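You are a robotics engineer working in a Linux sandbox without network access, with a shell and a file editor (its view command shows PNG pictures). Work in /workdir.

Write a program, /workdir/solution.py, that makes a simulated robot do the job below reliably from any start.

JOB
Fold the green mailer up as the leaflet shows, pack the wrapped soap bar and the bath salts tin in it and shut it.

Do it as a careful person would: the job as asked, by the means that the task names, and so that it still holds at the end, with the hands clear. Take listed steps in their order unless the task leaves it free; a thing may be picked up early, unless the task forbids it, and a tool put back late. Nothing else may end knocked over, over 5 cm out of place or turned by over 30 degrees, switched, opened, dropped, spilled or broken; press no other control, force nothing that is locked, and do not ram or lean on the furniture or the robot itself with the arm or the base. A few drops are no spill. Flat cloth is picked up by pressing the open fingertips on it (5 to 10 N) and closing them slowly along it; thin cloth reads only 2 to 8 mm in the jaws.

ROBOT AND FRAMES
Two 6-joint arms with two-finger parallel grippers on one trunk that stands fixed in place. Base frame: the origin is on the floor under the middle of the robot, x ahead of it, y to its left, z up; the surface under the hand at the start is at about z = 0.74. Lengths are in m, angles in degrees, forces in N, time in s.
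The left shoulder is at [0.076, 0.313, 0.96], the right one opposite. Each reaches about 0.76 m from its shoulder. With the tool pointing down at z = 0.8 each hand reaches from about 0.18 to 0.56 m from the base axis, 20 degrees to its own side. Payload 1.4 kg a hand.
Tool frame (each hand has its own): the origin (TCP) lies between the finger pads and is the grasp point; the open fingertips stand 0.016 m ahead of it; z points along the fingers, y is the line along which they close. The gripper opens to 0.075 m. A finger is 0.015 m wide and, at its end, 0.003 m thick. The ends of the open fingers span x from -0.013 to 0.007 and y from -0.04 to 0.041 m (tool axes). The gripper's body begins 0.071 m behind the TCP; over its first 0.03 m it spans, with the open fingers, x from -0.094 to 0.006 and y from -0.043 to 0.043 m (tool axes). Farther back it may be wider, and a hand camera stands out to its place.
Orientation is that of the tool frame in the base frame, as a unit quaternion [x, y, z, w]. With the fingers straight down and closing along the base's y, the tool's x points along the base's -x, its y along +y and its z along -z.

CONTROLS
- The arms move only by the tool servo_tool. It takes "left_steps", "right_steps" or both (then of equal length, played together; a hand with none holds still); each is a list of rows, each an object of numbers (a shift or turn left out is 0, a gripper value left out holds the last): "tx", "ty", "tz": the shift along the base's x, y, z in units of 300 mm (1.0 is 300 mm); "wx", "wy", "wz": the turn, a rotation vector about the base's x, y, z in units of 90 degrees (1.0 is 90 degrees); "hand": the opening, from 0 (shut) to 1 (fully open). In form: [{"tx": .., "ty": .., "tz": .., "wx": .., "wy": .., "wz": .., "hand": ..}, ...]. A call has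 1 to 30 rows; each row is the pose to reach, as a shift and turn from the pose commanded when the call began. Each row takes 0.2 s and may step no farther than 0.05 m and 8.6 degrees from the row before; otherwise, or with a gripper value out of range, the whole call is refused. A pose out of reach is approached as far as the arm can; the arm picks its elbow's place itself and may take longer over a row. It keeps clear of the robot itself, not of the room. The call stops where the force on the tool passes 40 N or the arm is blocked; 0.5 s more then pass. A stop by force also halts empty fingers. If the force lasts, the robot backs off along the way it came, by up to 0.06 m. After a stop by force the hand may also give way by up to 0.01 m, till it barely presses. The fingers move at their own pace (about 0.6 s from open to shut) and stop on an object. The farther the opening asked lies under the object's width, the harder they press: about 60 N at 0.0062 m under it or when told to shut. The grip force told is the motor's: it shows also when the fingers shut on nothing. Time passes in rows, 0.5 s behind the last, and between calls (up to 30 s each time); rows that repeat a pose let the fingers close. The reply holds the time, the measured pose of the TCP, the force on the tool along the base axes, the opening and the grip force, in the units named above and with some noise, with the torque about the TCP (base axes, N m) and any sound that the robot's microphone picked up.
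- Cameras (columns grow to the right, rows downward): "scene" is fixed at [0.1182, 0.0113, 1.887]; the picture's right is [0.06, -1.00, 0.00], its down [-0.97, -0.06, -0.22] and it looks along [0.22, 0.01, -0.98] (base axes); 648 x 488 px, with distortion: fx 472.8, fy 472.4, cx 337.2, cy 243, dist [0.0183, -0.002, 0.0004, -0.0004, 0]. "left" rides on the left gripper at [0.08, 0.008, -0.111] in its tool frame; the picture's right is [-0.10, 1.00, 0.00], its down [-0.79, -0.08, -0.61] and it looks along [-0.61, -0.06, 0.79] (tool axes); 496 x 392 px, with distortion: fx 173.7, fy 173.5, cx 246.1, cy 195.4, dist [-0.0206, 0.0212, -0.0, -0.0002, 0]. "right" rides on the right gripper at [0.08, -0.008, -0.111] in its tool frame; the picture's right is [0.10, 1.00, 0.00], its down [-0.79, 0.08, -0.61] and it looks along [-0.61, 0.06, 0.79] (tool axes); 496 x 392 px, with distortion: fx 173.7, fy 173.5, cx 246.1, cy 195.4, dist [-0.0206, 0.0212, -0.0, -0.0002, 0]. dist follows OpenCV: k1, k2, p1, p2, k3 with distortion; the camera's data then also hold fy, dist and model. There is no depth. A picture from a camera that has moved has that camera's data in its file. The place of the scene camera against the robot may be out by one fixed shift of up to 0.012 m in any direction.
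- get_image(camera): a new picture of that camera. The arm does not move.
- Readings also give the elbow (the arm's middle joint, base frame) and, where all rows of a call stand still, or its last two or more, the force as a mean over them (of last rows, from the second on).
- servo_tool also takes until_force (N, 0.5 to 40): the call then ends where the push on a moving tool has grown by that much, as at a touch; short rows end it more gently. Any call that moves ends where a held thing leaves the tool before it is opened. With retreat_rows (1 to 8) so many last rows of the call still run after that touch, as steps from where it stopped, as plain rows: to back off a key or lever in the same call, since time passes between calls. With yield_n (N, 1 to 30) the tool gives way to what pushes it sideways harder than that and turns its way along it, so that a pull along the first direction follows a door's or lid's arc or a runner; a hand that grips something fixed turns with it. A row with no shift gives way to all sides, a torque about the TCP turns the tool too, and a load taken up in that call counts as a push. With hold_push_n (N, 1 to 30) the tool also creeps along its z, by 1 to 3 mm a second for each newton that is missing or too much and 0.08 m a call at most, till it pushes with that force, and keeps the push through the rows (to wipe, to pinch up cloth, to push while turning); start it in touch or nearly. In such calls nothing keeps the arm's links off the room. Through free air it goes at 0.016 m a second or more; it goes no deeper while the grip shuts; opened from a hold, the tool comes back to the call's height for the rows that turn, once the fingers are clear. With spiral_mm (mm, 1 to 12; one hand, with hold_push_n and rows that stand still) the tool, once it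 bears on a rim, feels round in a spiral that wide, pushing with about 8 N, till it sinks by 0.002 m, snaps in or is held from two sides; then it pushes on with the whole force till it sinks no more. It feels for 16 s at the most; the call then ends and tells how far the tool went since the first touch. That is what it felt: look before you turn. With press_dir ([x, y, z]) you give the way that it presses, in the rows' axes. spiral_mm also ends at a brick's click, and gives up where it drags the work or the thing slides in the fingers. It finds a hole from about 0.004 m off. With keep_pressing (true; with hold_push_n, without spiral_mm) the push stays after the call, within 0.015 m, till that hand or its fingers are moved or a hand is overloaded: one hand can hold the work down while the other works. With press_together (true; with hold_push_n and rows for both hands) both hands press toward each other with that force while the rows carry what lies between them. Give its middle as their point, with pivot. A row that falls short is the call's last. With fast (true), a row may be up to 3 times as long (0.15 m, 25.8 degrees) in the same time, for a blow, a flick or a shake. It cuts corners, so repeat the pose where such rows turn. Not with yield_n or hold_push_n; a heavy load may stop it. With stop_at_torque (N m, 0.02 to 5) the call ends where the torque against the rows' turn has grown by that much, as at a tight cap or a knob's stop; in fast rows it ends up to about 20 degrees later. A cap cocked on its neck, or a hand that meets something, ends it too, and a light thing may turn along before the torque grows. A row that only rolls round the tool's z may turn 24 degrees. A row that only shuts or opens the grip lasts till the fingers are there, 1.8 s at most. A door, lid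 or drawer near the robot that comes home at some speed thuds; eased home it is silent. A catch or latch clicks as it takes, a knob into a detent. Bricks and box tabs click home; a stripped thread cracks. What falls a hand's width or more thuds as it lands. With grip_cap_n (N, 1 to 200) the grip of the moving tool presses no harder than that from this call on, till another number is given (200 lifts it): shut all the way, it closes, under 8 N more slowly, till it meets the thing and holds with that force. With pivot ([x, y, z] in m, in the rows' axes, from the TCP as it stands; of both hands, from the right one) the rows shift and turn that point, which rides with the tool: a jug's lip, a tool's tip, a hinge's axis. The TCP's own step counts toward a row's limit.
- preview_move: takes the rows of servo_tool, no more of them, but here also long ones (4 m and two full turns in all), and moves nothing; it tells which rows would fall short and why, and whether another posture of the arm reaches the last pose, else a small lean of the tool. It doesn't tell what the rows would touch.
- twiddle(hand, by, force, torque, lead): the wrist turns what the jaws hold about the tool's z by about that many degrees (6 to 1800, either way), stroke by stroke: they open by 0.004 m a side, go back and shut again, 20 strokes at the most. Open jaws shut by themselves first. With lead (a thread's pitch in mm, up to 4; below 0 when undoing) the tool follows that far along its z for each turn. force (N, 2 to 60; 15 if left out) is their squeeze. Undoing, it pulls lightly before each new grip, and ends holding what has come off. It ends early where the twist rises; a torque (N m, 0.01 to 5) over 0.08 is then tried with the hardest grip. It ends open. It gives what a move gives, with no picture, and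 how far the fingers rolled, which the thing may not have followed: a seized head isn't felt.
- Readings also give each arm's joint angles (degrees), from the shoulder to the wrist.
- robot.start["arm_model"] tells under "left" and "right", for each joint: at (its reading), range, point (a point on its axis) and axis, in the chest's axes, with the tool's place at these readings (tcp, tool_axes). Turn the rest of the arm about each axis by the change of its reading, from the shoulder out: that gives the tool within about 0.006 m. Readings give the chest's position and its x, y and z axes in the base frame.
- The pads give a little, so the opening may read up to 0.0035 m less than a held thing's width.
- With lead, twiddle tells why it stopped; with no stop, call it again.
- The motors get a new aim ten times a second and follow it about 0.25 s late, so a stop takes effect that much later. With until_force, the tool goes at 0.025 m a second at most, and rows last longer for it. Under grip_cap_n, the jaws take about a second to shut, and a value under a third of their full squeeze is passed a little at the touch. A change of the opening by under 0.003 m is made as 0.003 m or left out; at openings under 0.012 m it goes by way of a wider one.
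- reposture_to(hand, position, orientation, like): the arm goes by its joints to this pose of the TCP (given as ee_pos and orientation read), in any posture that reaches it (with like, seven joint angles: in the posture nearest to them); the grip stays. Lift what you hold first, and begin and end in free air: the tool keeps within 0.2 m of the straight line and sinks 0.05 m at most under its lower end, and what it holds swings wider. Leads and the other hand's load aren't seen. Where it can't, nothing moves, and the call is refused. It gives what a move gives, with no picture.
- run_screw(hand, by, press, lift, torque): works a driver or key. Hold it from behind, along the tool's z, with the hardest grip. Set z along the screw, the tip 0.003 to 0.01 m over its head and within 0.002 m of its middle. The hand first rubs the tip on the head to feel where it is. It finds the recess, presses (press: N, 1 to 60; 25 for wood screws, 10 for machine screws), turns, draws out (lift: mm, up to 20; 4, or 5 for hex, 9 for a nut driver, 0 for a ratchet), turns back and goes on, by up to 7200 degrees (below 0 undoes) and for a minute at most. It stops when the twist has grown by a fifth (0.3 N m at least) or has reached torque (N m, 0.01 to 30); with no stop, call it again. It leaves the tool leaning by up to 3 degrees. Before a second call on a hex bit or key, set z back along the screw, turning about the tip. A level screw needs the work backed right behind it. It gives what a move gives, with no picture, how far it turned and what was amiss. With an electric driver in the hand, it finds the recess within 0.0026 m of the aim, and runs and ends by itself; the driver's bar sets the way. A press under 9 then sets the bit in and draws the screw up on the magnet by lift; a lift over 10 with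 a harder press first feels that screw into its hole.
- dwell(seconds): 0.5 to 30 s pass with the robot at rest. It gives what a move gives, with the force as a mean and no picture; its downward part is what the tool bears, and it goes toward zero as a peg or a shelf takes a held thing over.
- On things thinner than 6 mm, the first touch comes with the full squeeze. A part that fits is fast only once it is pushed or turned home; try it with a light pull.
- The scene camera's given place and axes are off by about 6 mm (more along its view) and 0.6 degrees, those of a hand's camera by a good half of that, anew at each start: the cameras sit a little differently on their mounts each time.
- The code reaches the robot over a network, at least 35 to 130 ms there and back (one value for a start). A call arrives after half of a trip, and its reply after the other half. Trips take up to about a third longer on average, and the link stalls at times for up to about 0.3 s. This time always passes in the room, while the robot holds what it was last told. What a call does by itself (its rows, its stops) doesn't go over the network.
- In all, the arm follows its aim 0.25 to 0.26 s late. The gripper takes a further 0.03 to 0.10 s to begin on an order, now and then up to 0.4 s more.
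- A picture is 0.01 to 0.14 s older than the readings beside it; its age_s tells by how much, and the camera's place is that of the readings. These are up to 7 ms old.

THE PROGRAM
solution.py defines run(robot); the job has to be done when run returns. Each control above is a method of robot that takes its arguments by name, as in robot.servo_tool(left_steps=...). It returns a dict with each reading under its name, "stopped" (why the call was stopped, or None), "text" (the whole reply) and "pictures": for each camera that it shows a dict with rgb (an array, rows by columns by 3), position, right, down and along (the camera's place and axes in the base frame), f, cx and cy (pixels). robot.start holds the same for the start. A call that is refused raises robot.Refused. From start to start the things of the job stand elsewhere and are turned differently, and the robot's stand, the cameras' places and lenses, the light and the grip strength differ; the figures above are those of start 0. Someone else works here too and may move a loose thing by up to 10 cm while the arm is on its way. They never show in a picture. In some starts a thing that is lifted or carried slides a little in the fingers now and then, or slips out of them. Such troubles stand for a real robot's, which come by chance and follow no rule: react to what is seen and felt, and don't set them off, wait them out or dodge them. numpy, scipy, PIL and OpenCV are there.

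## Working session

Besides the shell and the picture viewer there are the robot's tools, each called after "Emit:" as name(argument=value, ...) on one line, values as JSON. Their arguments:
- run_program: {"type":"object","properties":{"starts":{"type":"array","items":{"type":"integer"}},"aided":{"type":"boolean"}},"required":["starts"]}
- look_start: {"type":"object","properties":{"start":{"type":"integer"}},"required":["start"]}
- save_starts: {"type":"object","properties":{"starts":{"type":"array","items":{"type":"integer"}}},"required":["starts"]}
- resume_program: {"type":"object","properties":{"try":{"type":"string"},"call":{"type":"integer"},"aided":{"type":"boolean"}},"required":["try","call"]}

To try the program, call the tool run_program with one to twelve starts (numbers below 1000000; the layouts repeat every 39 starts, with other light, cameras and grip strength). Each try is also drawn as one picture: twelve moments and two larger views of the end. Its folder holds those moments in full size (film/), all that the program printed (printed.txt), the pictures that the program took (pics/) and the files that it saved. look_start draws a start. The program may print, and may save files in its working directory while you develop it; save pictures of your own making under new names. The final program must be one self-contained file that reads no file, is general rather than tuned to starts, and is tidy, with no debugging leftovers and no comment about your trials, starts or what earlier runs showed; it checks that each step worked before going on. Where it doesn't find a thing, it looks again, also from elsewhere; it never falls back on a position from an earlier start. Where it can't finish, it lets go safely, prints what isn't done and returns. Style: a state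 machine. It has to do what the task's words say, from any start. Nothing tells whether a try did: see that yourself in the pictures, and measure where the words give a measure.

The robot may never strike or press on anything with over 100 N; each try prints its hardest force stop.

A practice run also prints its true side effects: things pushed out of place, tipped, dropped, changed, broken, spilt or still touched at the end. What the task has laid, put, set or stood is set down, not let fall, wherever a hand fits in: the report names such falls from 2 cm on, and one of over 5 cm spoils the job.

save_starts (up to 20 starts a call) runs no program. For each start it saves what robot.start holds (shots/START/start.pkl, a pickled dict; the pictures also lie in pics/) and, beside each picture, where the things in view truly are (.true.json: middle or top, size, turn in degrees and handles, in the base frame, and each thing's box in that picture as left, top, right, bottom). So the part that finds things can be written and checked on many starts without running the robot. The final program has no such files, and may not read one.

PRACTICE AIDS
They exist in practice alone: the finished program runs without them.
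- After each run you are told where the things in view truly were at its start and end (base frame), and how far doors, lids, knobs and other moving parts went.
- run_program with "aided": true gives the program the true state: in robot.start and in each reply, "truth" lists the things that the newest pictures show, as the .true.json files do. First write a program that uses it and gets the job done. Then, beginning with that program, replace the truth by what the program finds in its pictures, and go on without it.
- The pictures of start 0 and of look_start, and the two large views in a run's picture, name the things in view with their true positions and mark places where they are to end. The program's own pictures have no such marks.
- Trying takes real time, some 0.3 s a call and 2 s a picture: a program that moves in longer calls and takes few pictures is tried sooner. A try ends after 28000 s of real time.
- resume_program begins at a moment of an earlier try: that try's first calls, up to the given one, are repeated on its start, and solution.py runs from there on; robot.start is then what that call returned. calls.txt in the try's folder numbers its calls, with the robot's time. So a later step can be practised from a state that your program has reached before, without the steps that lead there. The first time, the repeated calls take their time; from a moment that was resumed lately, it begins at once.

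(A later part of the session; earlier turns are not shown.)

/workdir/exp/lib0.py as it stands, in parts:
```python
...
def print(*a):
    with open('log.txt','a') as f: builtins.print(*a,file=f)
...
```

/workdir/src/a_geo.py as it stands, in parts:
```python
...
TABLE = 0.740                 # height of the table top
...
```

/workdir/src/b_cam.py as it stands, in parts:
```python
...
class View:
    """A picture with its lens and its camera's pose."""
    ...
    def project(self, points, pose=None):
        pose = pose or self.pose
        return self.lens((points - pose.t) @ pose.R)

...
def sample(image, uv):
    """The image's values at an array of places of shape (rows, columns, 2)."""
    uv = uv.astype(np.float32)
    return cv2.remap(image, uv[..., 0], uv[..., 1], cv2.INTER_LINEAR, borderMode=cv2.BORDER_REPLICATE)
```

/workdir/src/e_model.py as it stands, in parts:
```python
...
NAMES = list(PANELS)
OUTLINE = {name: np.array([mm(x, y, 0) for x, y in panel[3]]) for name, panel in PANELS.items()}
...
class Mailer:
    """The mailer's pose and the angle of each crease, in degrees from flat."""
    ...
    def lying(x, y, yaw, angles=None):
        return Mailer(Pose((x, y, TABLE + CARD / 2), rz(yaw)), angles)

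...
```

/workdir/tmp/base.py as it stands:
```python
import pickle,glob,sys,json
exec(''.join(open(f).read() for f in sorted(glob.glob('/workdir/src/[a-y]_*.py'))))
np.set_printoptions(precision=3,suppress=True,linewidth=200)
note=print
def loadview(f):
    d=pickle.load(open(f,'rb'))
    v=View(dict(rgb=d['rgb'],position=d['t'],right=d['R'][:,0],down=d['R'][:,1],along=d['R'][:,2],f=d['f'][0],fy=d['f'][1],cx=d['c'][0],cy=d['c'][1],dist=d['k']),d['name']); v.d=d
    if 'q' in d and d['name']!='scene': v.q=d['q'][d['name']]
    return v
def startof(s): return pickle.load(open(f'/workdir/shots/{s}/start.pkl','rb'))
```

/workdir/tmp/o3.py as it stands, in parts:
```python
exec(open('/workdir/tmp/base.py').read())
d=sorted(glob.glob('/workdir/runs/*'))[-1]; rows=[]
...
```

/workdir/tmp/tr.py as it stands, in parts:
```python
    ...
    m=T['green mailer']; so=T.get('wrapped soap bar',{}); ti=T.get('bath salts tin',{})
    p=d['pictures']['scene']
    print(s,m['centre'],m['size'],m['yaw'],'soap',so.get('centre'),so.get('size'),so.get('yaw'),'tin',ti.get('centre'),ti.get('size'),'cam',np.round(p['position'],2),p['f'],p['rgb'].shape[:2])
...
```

```bash
cd /workdir && ./lg 220 'front|back|outer.|top.|inner.|ear..'; ./last 4 0.8 '*' 16
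```

```text
== /workdir/runs/085_start8
[389]  M [0.371, 0.012, 0.741] yaw -88.0 tilt 0 lid=46 tuck=54 wingR=95 wingL=95
[392] at tuck M [0.371, 0.012, 0.741] yaw -88.0 tilt 0 lid=46 tuck=56 wingR=95 wingL=95
   [392]  right tip [0.3234 0.0016 0.8898] box [  2.3 -44.1 148.8] err [-0.1 -2.3 -3.6] [-0.   0.6 -0.7] F [-1.3, -3.2, -0.8] w 0.0455
   [392]  left tip [ 0.461  -0.0513  0.7417] box [57.1 92.8  0.7] err [ 2.7  2.9 -1.3] [ 0.1 -0.   0.5] F [1.2, 1.1, 10.2] w 0.0
[394] 45.5 69.5 M [0.371, 0.012, 0.741] yaw -88.0 tilt 0 lid=50 tuck=70 wingR=95 wingL=95
   [394]  right tip [0.3246 0.0041 0.8693] box [ -0.1 -42.8 128.3] err [-4.1  0.  -2.9] [-0.4  0.6  0.3] F [-1.8, 0.3, 3.8] w 0.0455
[396] 45.5 90 M [0.373, 0.012, 0.741] yaw -87.0 tilt 0 lid=53 tuck=89 wingR=95 wingL=95
   [396]  right tip [0.3321 0.0031 0.857 ] box [  0.9 -35.3 116. ] err [-4.3 -1.  -4. ] [-0.7  0.9  0.3] F [-1.7, 0.2, 3.1] w 0.0455
[398] 48 116 M [0.373, 0.012, 0.741] yaw -87.0 tilt 0 lid=57 tuck=122 wingR=95 wingL=95
   [398]  right tip [0.3479 0.0031 0.8435] box [  1.2 -19.6 102.5] err [-0.5 -1.2 -0.7] [-0.2  0.3 -0.1] F [-6.4, -3.0, 2.4] w 0.0455
[400] 56 117 M [0.373, 0.012, 0.741] yaw -87.0 tilt 0 lid=63 tuck=127 wingR=95 wingL=95
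   [400]  right tip [0.3483 0.0034 0.8331] box [  0.9 -19.1  92.1] err [ 2.6 -0.8  1.8] [ 0.3 -0.1 -0.4] F [-0.7, -1.0, 3.0] w 0.0455
[402] 64 113 M [0.373, 0.012, 0.741] yaw -87.0 tilt 0 lid=64 tuck=126 wingR=95 wingL=95
   [402]  right tip [0.3472 0.0045 0.8268] box [ -0.2 -20.2  85.8] err [5.8 0.3 4.1] [ 0.5 -0.9 -0.6] F [-1.0, -0.4, 3.5] w 0.0455
[404] 67 M [0.371, 0.012, 0.741] yaw -88.0 tilt 0 lid=65 tuck=105 wingR=95 wingL=95
   [404]  right tip [0.3319 0.0033 0.8154] box [  0.8 -35.5  74.4] err [ 4.5 -0.7  1.1] [ 0.3 -0.9 -0.3] F [1.4, -0.8, 2.8] w 0.0716
[406] 78 M [0.371, 0.012, 0.741] yaw -88.0 tilt 0 lid=82 tuck=97 wingR=95 wingL=95
   [406]  right tip [0.3245 0.0008 0.8002] box [  3.2 -42.9  59.2] err [ 1.2 -3.1 -1.7] [-0.4  0.  -0.2] F [1.8, -0.6, 2.9] w 0.0716
[408] 90 M [0.372, 0.013, 0.741] yaw -88.0 tilt 0 lid=92 tuck=88 wingR=95 wingL=95
   [408]  right tip [0.3243 0.0019 0.7895] box [  2.1 -43.2  48.5] err [ 2.5 -2.1  1.7] [-0.4 -0.4 -0.4] F [-0.5, -2.6, 8.3] w 0.0716
[410] 91 M [0.372, 0.013, 0.741] yaw -88.0 tilt 0 lid=92 tuck=88 wingR=95 wingL=95
   [410]  right tip [0.3235 0.0015 0.7881] box [  2.5 -44.   47.1] err [ 1.8 -2.5  1.5] [-0.2 -0.8 -0.4] F [-1.7, -2.1, 10.7] w 0.0719
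[416] tucked M [0.371, 0.013, 0.741] yaw -87.0 tilt 0 lid=92 tuck=88 wingR=95
SAVED call 416 t=633.4 
[420] later M [0.371, 0.013, 0.741] yaw -87.0 tilt 0 lid=92 tuck=88 wingR=95
      lid=91.5 tuck=88.1
[424] later M [0.371, 0.013, 0.741] yaw -87.0 tilt 0 lid=92 tuck=88 wingR=95
      lid=91.5 tuck=88.1
SAVED call 424 t=694.9 end
```

View /workdir/tmp/m.png

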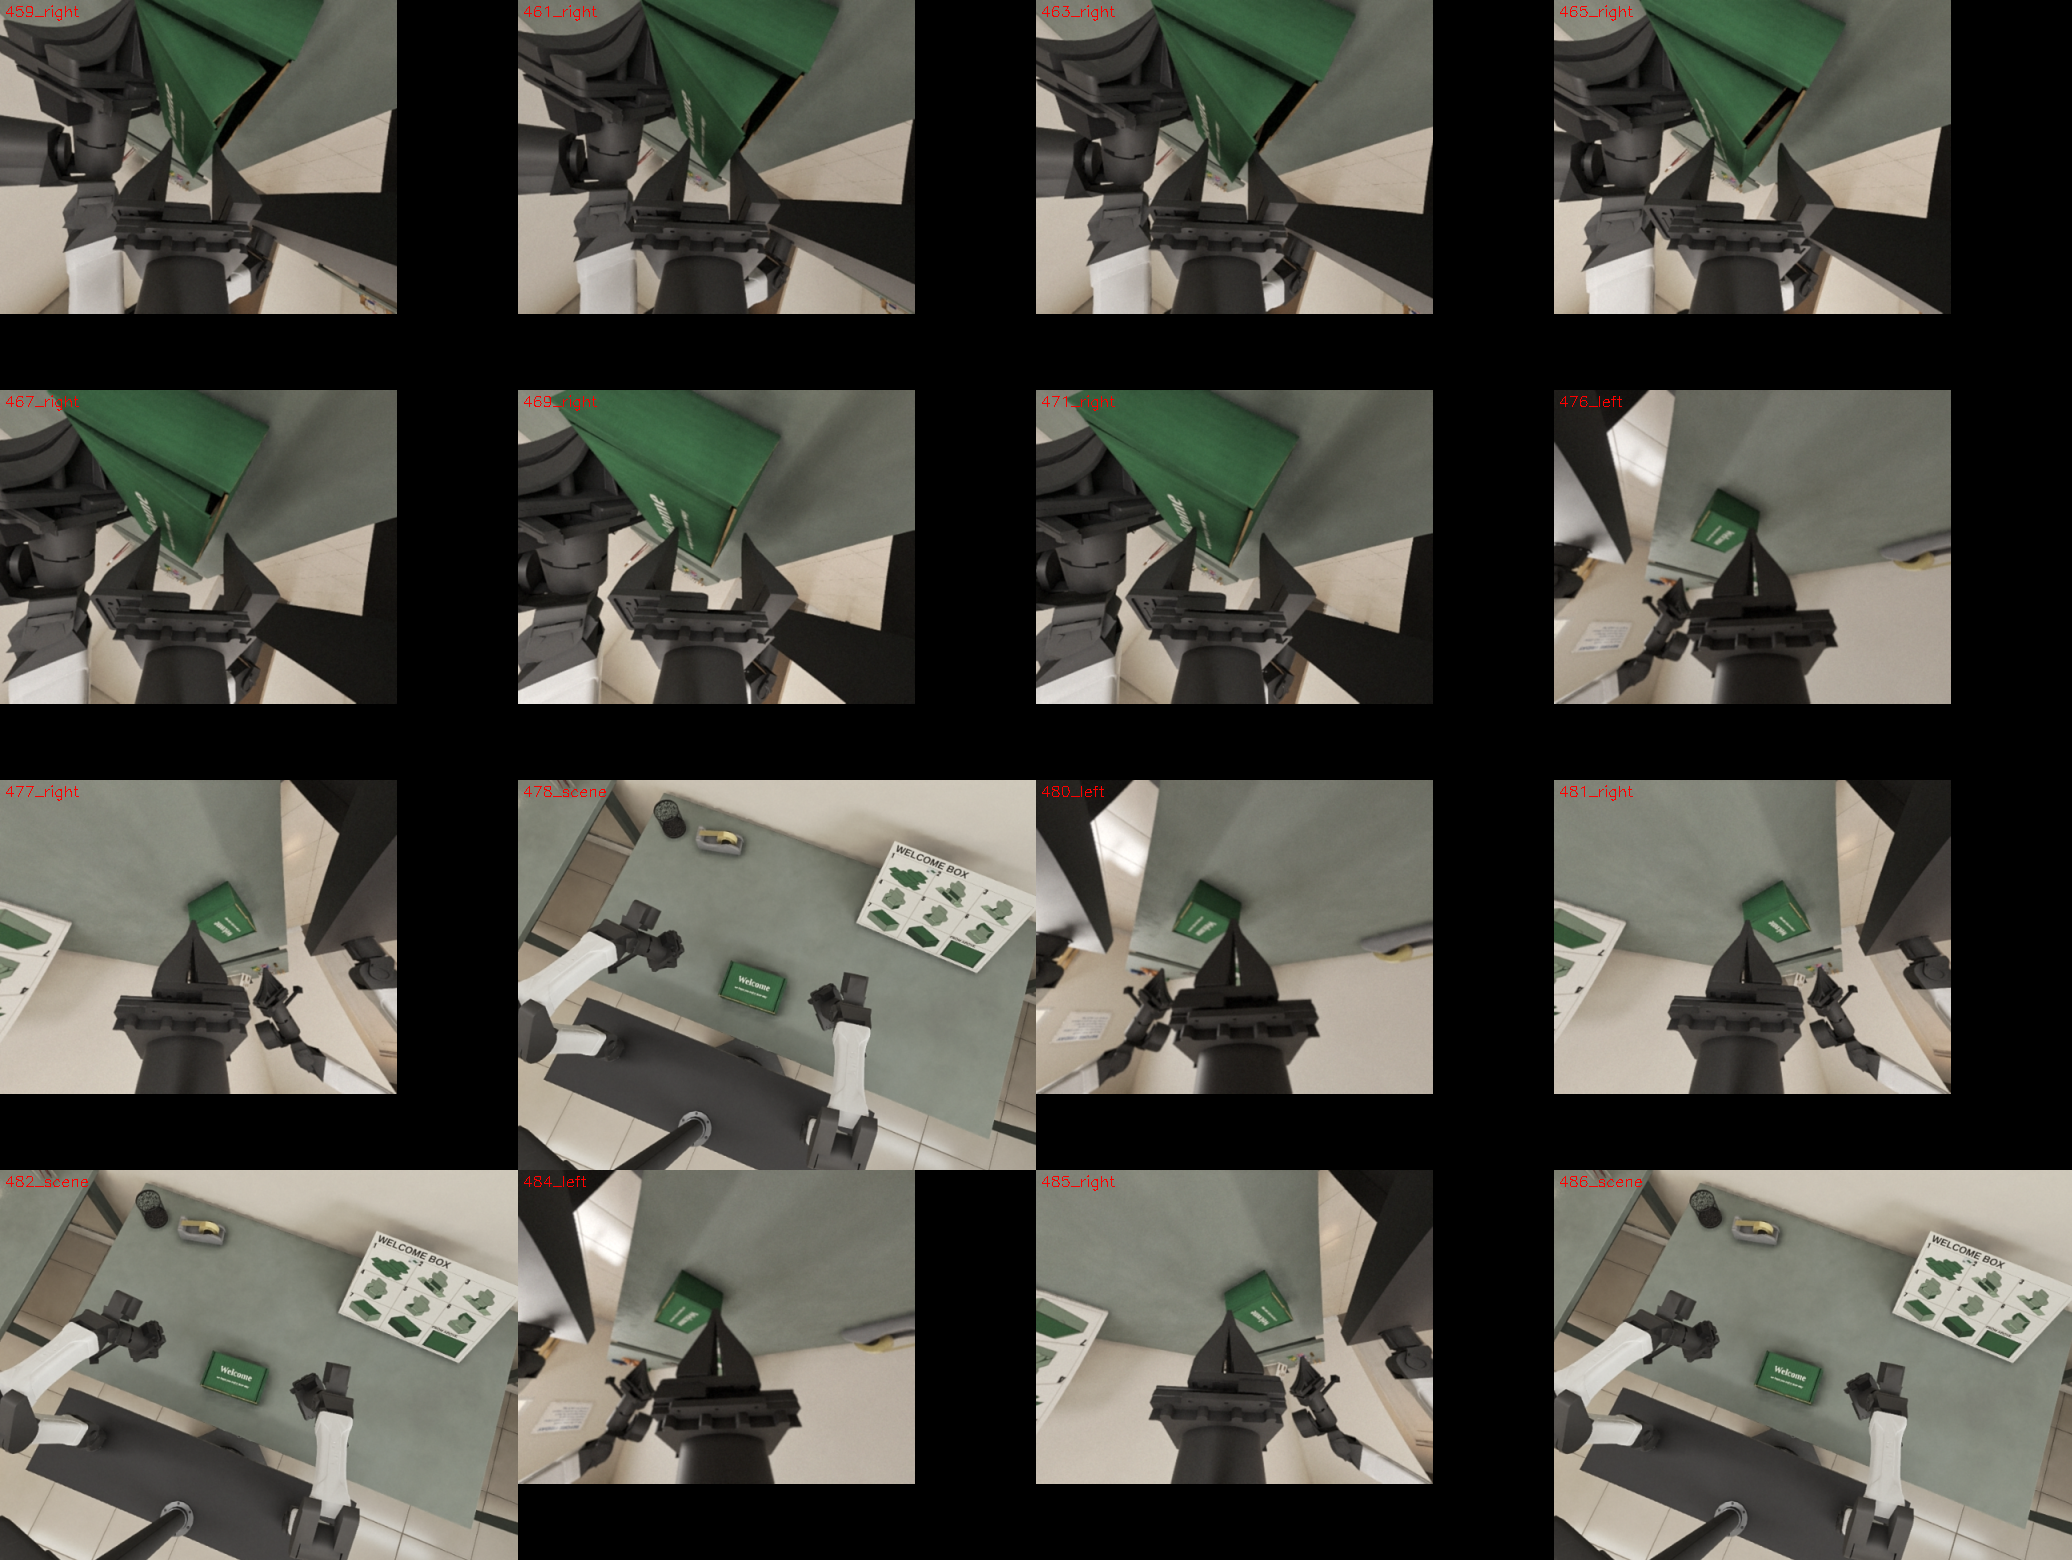

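```bash
cd /workdir && cat tmp/tr.py; python3 - <<'E'
import json,glob
d=json.load(open(glob.glob('shots/8/pics/*scene.true.json')[0]))
for t in (d if isinstance(d,list) else d.get('things',d)):
    print(str(t)[:260])
E
cat > tmp/top.py <<'E'
exec(open('/workdir/tmp/base.py').read()); exec(open('/workdir/tmp/tr.py').read())
cell=0.003
X,Y=np.meshgrid(np.arange(0.95,0.02,-cell),np.arange(0.66,-0.66,-cell),indexing='ij'); G=np.stack([X,Y,np.full_like(X,TABLE)],-1)
def px(P): return np.round(np.c_[(0.66-P[:,1])/cell,(0.95-P[:,0])/cell]).astype(np.int32)
ims=[]
for s in range(39):
    v=View(startof(s)['pictures']['scene'],'scene'); im=sample(v.rgb,v.project(G))[...,::-1].copy()
    B=Mailer.lying(0.38,0,-90)
    for n in NAMES: cv2.polylines(im,[px(B.panels[n](OUTLINE[n]))],True,(0,0,255),1)
    for y in (-0.38,0.38): cv2.circle(im,tuple(map(int,px(np.array([[0.48,y,0]]))[0])),12,(255,0,0),1)
    cv2.putText(im,str(s),(5,20),0,0.7,(0,255,255),2); ims.append(im)
ims.append(ims[0]*0)
for k in range(2):
    cv2.imwrite(f'/workdir/tmp/top{k}.png',np.vstack([np.hstack(ims[k*20+r*4:k*20+r*4+4]) for r in range(5)]))
E
python3 tmp/top.py
```

```text
import json,pickle,numpy as np
def truth(s):
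    T={}
    for c in ['scene','left','right']:
        for t in json.load(open(f'shots/{s}/pics/000_{c}.true.json'))['things']:
            T.setdefault(t['name'],t)
    return T
if __name__=='__main__':
  for s in range(39):
    T=truth(s); d=pickle.load(open(f'shots/{s}/start.pkl','rb'))
    m=T['green mailer']; so=T.get('wrapped soap bar',{}); ti=T.get('bath salts tin',{})
    p=d['pictures']['scene']
    print(s,m['centre'],m['size'],m['yaw'],'soap',so.get('centre'),so.get('size'),so.get('yaw'),'tin',ti.get('centre'),ti.get('size'),'cam',np.round(p['position'],2),p['f'],p['rgb'].shape[:2])
  names=set()
  for s in range(39): names|=set(truth(s))
  print(names)
{'name': 'green mailer', 'centre': [0.437, -0.01, 0.741], 'size': [0.181, 0.112, 0.002], 'yaw': -93.0, 'tilt': 0, 'foot_top_z': [0.74, 0.742], 'box': [273, 210, 354, 276]}
{'name': 'wrapped soap bar', 'centre': [0.572, 0.149, 0.749], 'size': [0.07, 0.046, 0.018], 'yaw': -123.0, 'tilt': 0, 'foot_top_z': [0.74, 0.758], 'box': [263, 160, 292, 190]}
{'name': 'green mailer inside', 'top': [0.441, -0.011, 0.742], 'size': [0.142, 0.086], 'yaw': -93.0}
{'name': 'bath salts tin', 'centre': [0.582, -0.338, 0.749], 'size': [0.051, 0.051, 0.018], 'yaw': 94.0, 'tilt': 0, 'foot_top_z': [0.74, 0.758], 'box': [442, 226, 462, 246]}
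{'name': 'green mailer left inner wall', 'centre': [0.447, 0.178, 0.741], 'handles': [[0.448, 0.2, 0.741]], 'moves': 'turns', 'axis': [1.0, -0.05, 0.0], 'pivot': [0.445, 0.147, 0.741], 'now': 0.0, 'shut_open': [90.0, 0.0], 'box': [229, 193, 268, 237]}
{'name': 'green mailer left wall top', 'centre': [0.445, 0.145, 0.741], 'moves': 'turns', 'axis': [1.0, -0.05, 0.0], 'pivot': [0.445, 0.142, 0.741], 'now': 0.0, 'shut_open': [90.0, 0.0], 'box': [250, 201, 269, 237]}
{'name': 'green mailer right inner wall', 'centre': [0.428, -0.198, 0.741], 'handles': [[0.427, -0.221, 0.741]], 'moves': 'turns', 'axis': [-1.0, 0.05, 0.0], 'pivot': [0.429, -0.168, 0.741], 'now': 0.0, 'shut_open': [90.0, 0.0], 'box': [361, 249, 398, 295]}
{'name': 'green mailer left front ear', 'centre': [0.358, 0.107, 0.741], 'handles': [[0.363, 0.126, 0.741]], 'moves': 'turns', 'axis': [1.0, -0.05, 0.0], 'pivot': [0.354, 0.082, 0.741], 'now': -0.0, 'shut_open': [90.0, 0.0], 'box': [248, 241, 273, 269]}
{'name': 'green mailer left outer wall', 'centre': [0.443, 0.111, 0.741], 'moves': 'turns', 'axis': [1.0, -0.05, 0.0], 'pivot': [0.442, 0.08, 0.741], 'now': -0.0, 'shut_open': [90.0, 0.0], 'box': [251, 201, 291, 248]}
{'name': 'green mailer right wall top', 'centre': [0.43, -0.165, 0.741], 'moves': 'turns', 'axis': [-1.0, 0.05, 0.0], 'pivot': [0.43, -0.163, 0.741], 'now': 0.0, 'shut_open': [90.0, 0.0], 'box': [360, 248, 378, 286]}
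0 [0.327, 0.065, 0.741] [0.181, 0.112, 0.002] -111.0 soap [0.525, 0.264, 0.749] [0.07, 0.046, 0.018] 61.0 tin [0.477, -0.225, 0.749] [0.051, 0.051, 0.018] cam [0.12 0.01 1.89] 472.8 (488, 648)
1 [0.448, -0.08, 0.741] [0.181, 0.112, 0.002] -72.0 soap [0.537, 0.22, 0.749] [0.07, 0.046, 0.018] 6.0 tin [0.666, -0.229, 0.749] [0.051, 0.051, 0.018] cam [0.11 0.02 1.84] 533.0 (488, 648)
2 [0.414, 0.029, 0.741] [0.181, 0.112, 0.002] -89.0 soap [0.535, 0.315, 0.749] [0.07, 0.046, 0.018] -58.0 tin [0.626, -0.187, 0.749] [0.051, 0.051, 0.018] cam [0.12 0.24 1.83] 535.3 (488, 648)
3 [0.494, 0.036, 0.741] [0.181, 0.112, 0.002] -128.0 soap [0.726, 0.067, 0.749] [0.07, 0.046, 0.018] 136.0 tin [0.502, -0.336, 0.749] [0.051, 0.051, 0.018] cam [-0.15  0.32  1.62] 657.8 (488, 648)
4 [0.322, -0.005, 0.741] [0.181, 0.112, 0.002] -114.0 soap [0.584, 0.132, 0.749] [0.07, 0.046, 0.018] 160.0 tin [0.369, -0.355, 0.749] [0.051, 0.051, 0.018] cam [ 0.06 -0.21  1.87] 479.2 (488, 648)
5 [0.339, 0.135, 0.741] [0.181, 0.112, 0.002] -120.0 soap [0.478, 0.261, 0.751] [0.07, 0.046, 0.018] 83.0 tin [0.578, -0.073, 0.749] [0.051, 0.051, 0.018] cam [ 0.09 -0.33  1.78] 564.6 (488, 648)
6 [0.448, -0.031, 0.741] [0.181, 0.112, 0.002] -109.0 soap [0.534, 0.195, 0.75] [0.07, 0.046, 0.018] -87.0 tin [0.418, -0.371, 0.749] [0.051, 0.051, 0.018] cam [ 0.09 -0.1   1.87] 451.3 (488, 648)
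7 [0.335, -0.051, 0.741] [0.181, 0.112, 0.002] -94.0 soap [0.412, 0.268, 0.749] [0.07, 0.046, 0.018] 13.0 tin [0.269, -0.34, 0.749] [0.051, 0.051, 0.018] cam [-0.47 -1.07  1.99] 671.3 (488, 648)
8 [0.437, -0.01, 0.741] [0.181, 0.112, 0.002] -93.0 soap [0.572, 0.149, 0.749] [0.07, 0.046, 0.018] -123.0 tin [0.582, -0.338, 0.749] [0.051, 0.051, 0.018] cam [ 0.21 -0.16  1.89] 455.7 (488, 648)
9 [0.339, -0.139, 0.741] [0.181, 0.112, 0.002] -60.0 soap [0.299, 0.179, 0.749] [0.07, 0.046, 0.018] 10.0 tin [0.466, -0.346, 0.749] [0.051, 0.051, 0.018] cam [ 0.18 -0.44  1.82] 479.4 (488, 648)
10 [0.469, 0.094, 0.741] [0.181, 0.112, 0.002] -110.0 soap [0.628, 0.383, 0.749] [0.07, 0.046, 0.018] 66.0 tin [0.666, -0.1, 0.749] [0.051, 0.051, 0.018] cam [0.19 0.07 1.87] 513.8 (488, 648)
11 [0.4, 0.035, 0.741] [0.181, 0.112, 0.002] -79.0 soap [0.655, 0.381, 0.749] [0.07, 0.046, 0.018] -73.0 tin [0.506, -0.118, 0.75] [0.051, 0.051, 0.018] cam [ 0.1  -0.16  1.84] 479.4 (488, 648)
12 [0.404, -0.074, 0.741] [0.181, 0.112, 0.002] -128.0 soap [0.568, 0.067, 0.751] [0.07, 0.046, 0.018] 30.0 tin [0.5, -0.297, 0.751] [0.051, 0.051, 0.018] cam [0.06 0.01 1.83] 495.7 (488, 648)
13 [0.477, -0.067, 0.741] [0.181, 0.112, 0.002] -56.0 soap [0.738, 0.087, 0.75] [0.07, 0.046, 0.018] -159.0 tin [0.581, -0.357, 0.749] [0.051, 0.051, 0.018] cam [ 0.31 -0.74  1.7 ] 543.0 (488, 648)
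14 [0.315, 0.108, 0.741] [0.181, 0.112, 0.002] -91.0 soap [0.588, 0.313, 0.749] [0.07, 0.046, 0.018] 159.0 tin [0.5, -0.159, 0.749] [0.051, 0.051, 0.018] cam [ 0.12 -0.1   1.83] 593.9 (488, 648)
15 [0.369, -0.01, 0.741] [0.181, 0.112, 0.002] -110.0 soap [0.403, 0.287, 0.749] [0.07, 0.046, 0.018] -102.0 tin [0.455, -0.285, 0.749] [0.051, 0.051, 0.018] cam [-0.27 -1.36  1.87] 671.3 (488, 648)
16 [0.368, 0.127, 0.741] [0.181, 0.112, 0.002] -95.0 soap [0.587, 0.254, 0.751] [0.07, 0.046, 0.018] 46.0 tin [0.537, -0.257, 0.749] [0.051, 0.051, 0.018] cam [-0.07 -0.05  2.19] 671.3 (488, 648)
17 [0.36, 0.052, 0.741] [0.181, 0.112, 0.002] -53.0 soap [0.572, 0.207, 0.751] [0.07, 0.046, 0.018] 84.0 tin [0.404, -0.291, 0.749] [0.051, 0.051, 0.018] cam [ 0.02 -0.83  1.51] 669.5 (488, 648)
18 [0.409, 0.067, 0.741] [0.181, 0.112, 0.002] -116.0 soap [0.622, 0.148, 0.75] [0.07, 0.046, 0.018] -145.0 tin [0.495, -0.351, 0.749] [0.051, 0.051, 0.018] cam [0.32 0.22 1.84] 507.4 (488, 648)
19 [0.264, 0.1, 0.741] [0.181, 0.112, 0.002] -78.0 soap [0.597, 0.202, 0.749] [0.07, 0.046, 0.018] 145.0 tin [0.433, -0.178, 0.749] [0.051, 0.051, 0.018] cam [ 0.09 -0.19  1.84] 528.6 (488, 648)
20 [0.387, 0.005, 0.741] [0.181, 0.112, 0.002] -104.0 soap [0.604, 0.157, 0.749] [0.07, 0.046, 0.018] 38.0 tin [0.572, -0.371, 0.749] [0.051, 0.051, 0.018] cam [0.21 0.34 2.17] 671.3 (488, 648)
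21 [0.468, 0.078, 0.741] [0.181, 0.112, 0.002] -105.0 soap [0.634, 0.203, 0.749] [0.07, 0.046, 0.018] -14.0 tin [0.556, -0.197, 0.749] [0.051, 0.051, 0.018] cam [ 0.21 -0.27  1.72] 593.3 (488, 648)
22 [0.401, -0.072, 0.741] [0.181, 0.112, 0.002] -126.0 soap [0.466, 0.11, 0.751] [0.07, 0.046, 0.018] -22.0 tin [0.467, -0.299, 0.75] [0.051, 0.051, 0.018] cam [0.15 0.04 1.89] 518.2 (488, 648)
23 [0.386, 0.018, 0.741] [0.181, 0.112, 0.002] -56.0 soap [0.417, 0.292, 0.749] [0.07, 0.046, 0.018] 95.0 tin [0.485, -0.245, 0.749] [0.051, 0.051, 0.018] cam [-0.03 -0.1   2.05] 671.3 (488, 648)
24 [0.445, 0.117, 0.741] [0.181, 0.112, 0.002] -77.0 soap [0.507, 0.372, 0.749] [0.07, 0.046, 0.018] 172.0 tin [0.608, -0.143, 0.749] [0.051, 0.051, 0.018] cam [-0.05 -0.51  1.64] 475.2 (488, 648)
25 [0.399, -0.019, 0.741] [0.181, 0.112, 0.002] -70.0 soap [0.592, 0.227, 0.749] [0.07, 0.046, 0.018] 13.0 tin [0.544, -0.242, 0.749] [0.051, 0.051, 0.018] cam [0.19 0.13 2.19] 671.3 (488, 648)
26 [0.391, -0.011, 0.741] [0.181, 0.112, 0.002] 45.0 soap [0.526, 0.312, 0.749] [0.07, 0.046, 0.018] -106.0 tin [0.466, -0.251, 0.749] [0.051, 0.051, 0.018] cam [ 0.14 -0.24  1.83] 549.2 (488, 648)
27 [0.319, -0.024, 0.741] [0.181, 0.112, 0.002] -103.0 soap [0.546, 0.152, 0.749] [0.07, 0.046, 0.018] 128.0 tin [0.487, -0.415, 0.749] [0.051, 0.051, 0.018] cam [ 0.15 -0.09  1.87] 499.0 (488, 648)
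28 [0.338, 0.06, 0.741] [0.181, 0.112, 0.002] -121.0 soap [0.524, 0.141, 0.749] [0.07, 0.046, 0.018] 94.0 tin [0.45, -0.258, 0.749] [0.051, 0.051, 0.018] cam [-0.1  -0.26  2.04] 671.3 (488, 648)
29 [0.392, 0.043, 0.741] [0.181, 0.112, 0.002] -63.0 soap [0.487, 0.28, 0.75] [0.07, 0.046, 0.018] -118.0 tin [0.524, -0.18, 0.749] [0.051, 0.051, 0.018] cam [-0.1  -1.07  1.54] 671.3 (488, 648)
30 [0.374, 0.081, 0.741] [0.181, 0.112, 0.002] -72.0 soap [0.504, 0.126, 0.751] [0.07, 0.046, 0.018] 71.0 tin [0.493, -0.295, 0.749] [0.051, 0.051, 0.018] cam [ 0.05 -0.16  1.77] 605.0 (488, 648)
31 [0.464, 0.068, 0.741] [0.181, 0.112, 0.002] -102.0 soap [0.444, 0.356, 0.749] [0.07, 0.046, 0.018] -80.0 tin [0.59, -0.28, 0.749] [0.051, 0.051, 0.018] cam [ 0.26 -0.06  1.87] 479.7 (488, 648)
32 [0.354, -0.027, 0.741] [0.181, 0.112, 0.002] -125.0 soap [0.513, 0.226, 0.749] [0.07, 0.046, 0.018] 108.0 tin [0.522, -0.232, 0.751] [0.051, 0.051, 0.018] cam [0.31 0.2  1.85] 501.1 (488, 648)
33 [0.356, -0.064, 0.741] [0.181, 0.112, 0.002] -97.0 soap [0.706, -0.015, 0.749] [0.07, 0.046, 0.018] -44.0 tin [0.427, -0.374, 0.749] [0.051, 0.051, 0.018] cam [ 0.16 -0.12  1.85] 473.8 (488, 648)
34 [0.423, -0.085, 0.741] [0.181, 0.112, 0.002] -62.0 soap [0.552, 0.221, 0.749] [0.07, 0.046, 0.018] -58.0 tin [0.557, -0.287, 0.75] [0.051, 0.051, 0.018] cam [ 0.23 -0.68  1.69] 600.1 (488, 648)
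35 [0.295, 0.081, 0.741] [0.181, 0.112, 0.002] -107.0 soap [0.428, 0.263, 0.749] [0.07, 0.046, 0.018] -96.0 tin [0.536, -0.212, 0.749] [0.051, 0.051, 0.018] cam [ 0.13 -0.01  1.89] 499.2 (488, 648)
36 [0.323, -0.104, 0.741] [0.181, 0.112, 0.002] -109.0 soap [0.538, 0.234, 0.749] [0.07, 0.046, 0.018] 141.0 tin [0.377, -0.318, 0.749] [0.051, 0.051, 0.018] cam [ 0.13 -0.06  1.82] 493.6 (488, 648)
37 [0.328, 0.162, 0.741] [0.181, 0.112, 0.002] -67.0 soap [0.417, 0.331, 0.751] [0.07, 0.046, 0.018] 1.0 tin [0.39, -0.189, 0.749] [0.051, 0.051, 0.018] cam [0.05 0.01 1.73] 665.3 (488, 648)
38 [0.313, 0.039, 0.741] [0.181, 0.112, 0.002] -108.0 soap [0.397, 0.351, 0.749] [0.07, 0.046, 0.018] 117.0 tin [0.505, -0.201, 0.749] [0.051, 0.051, 0.018] cam [ 0.1  -0.55  1.72] 544.4 (488, 648)
{'green mailer inside', 'green mailer left wall top', 'green mailer right outer wall', 'bath salts tin', 'green mailer front wall', 'green mailer right lid wing', 'green mailer back wall', 'green mailer left back ear', 'green mailer tuck flap', 'green mailer right wall top', 'green mailer', 'green mailer lid', 'green mailer left lid wing', 'green mailer left outer wall', 'green mailer left inner wall', 'green mailer left front ear', 'wrapped soap bar', 'pen pot', 'green mailer right inner wall', 'green mailer right front ear', 'green mailer right back ear', 'leaflet'}
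```

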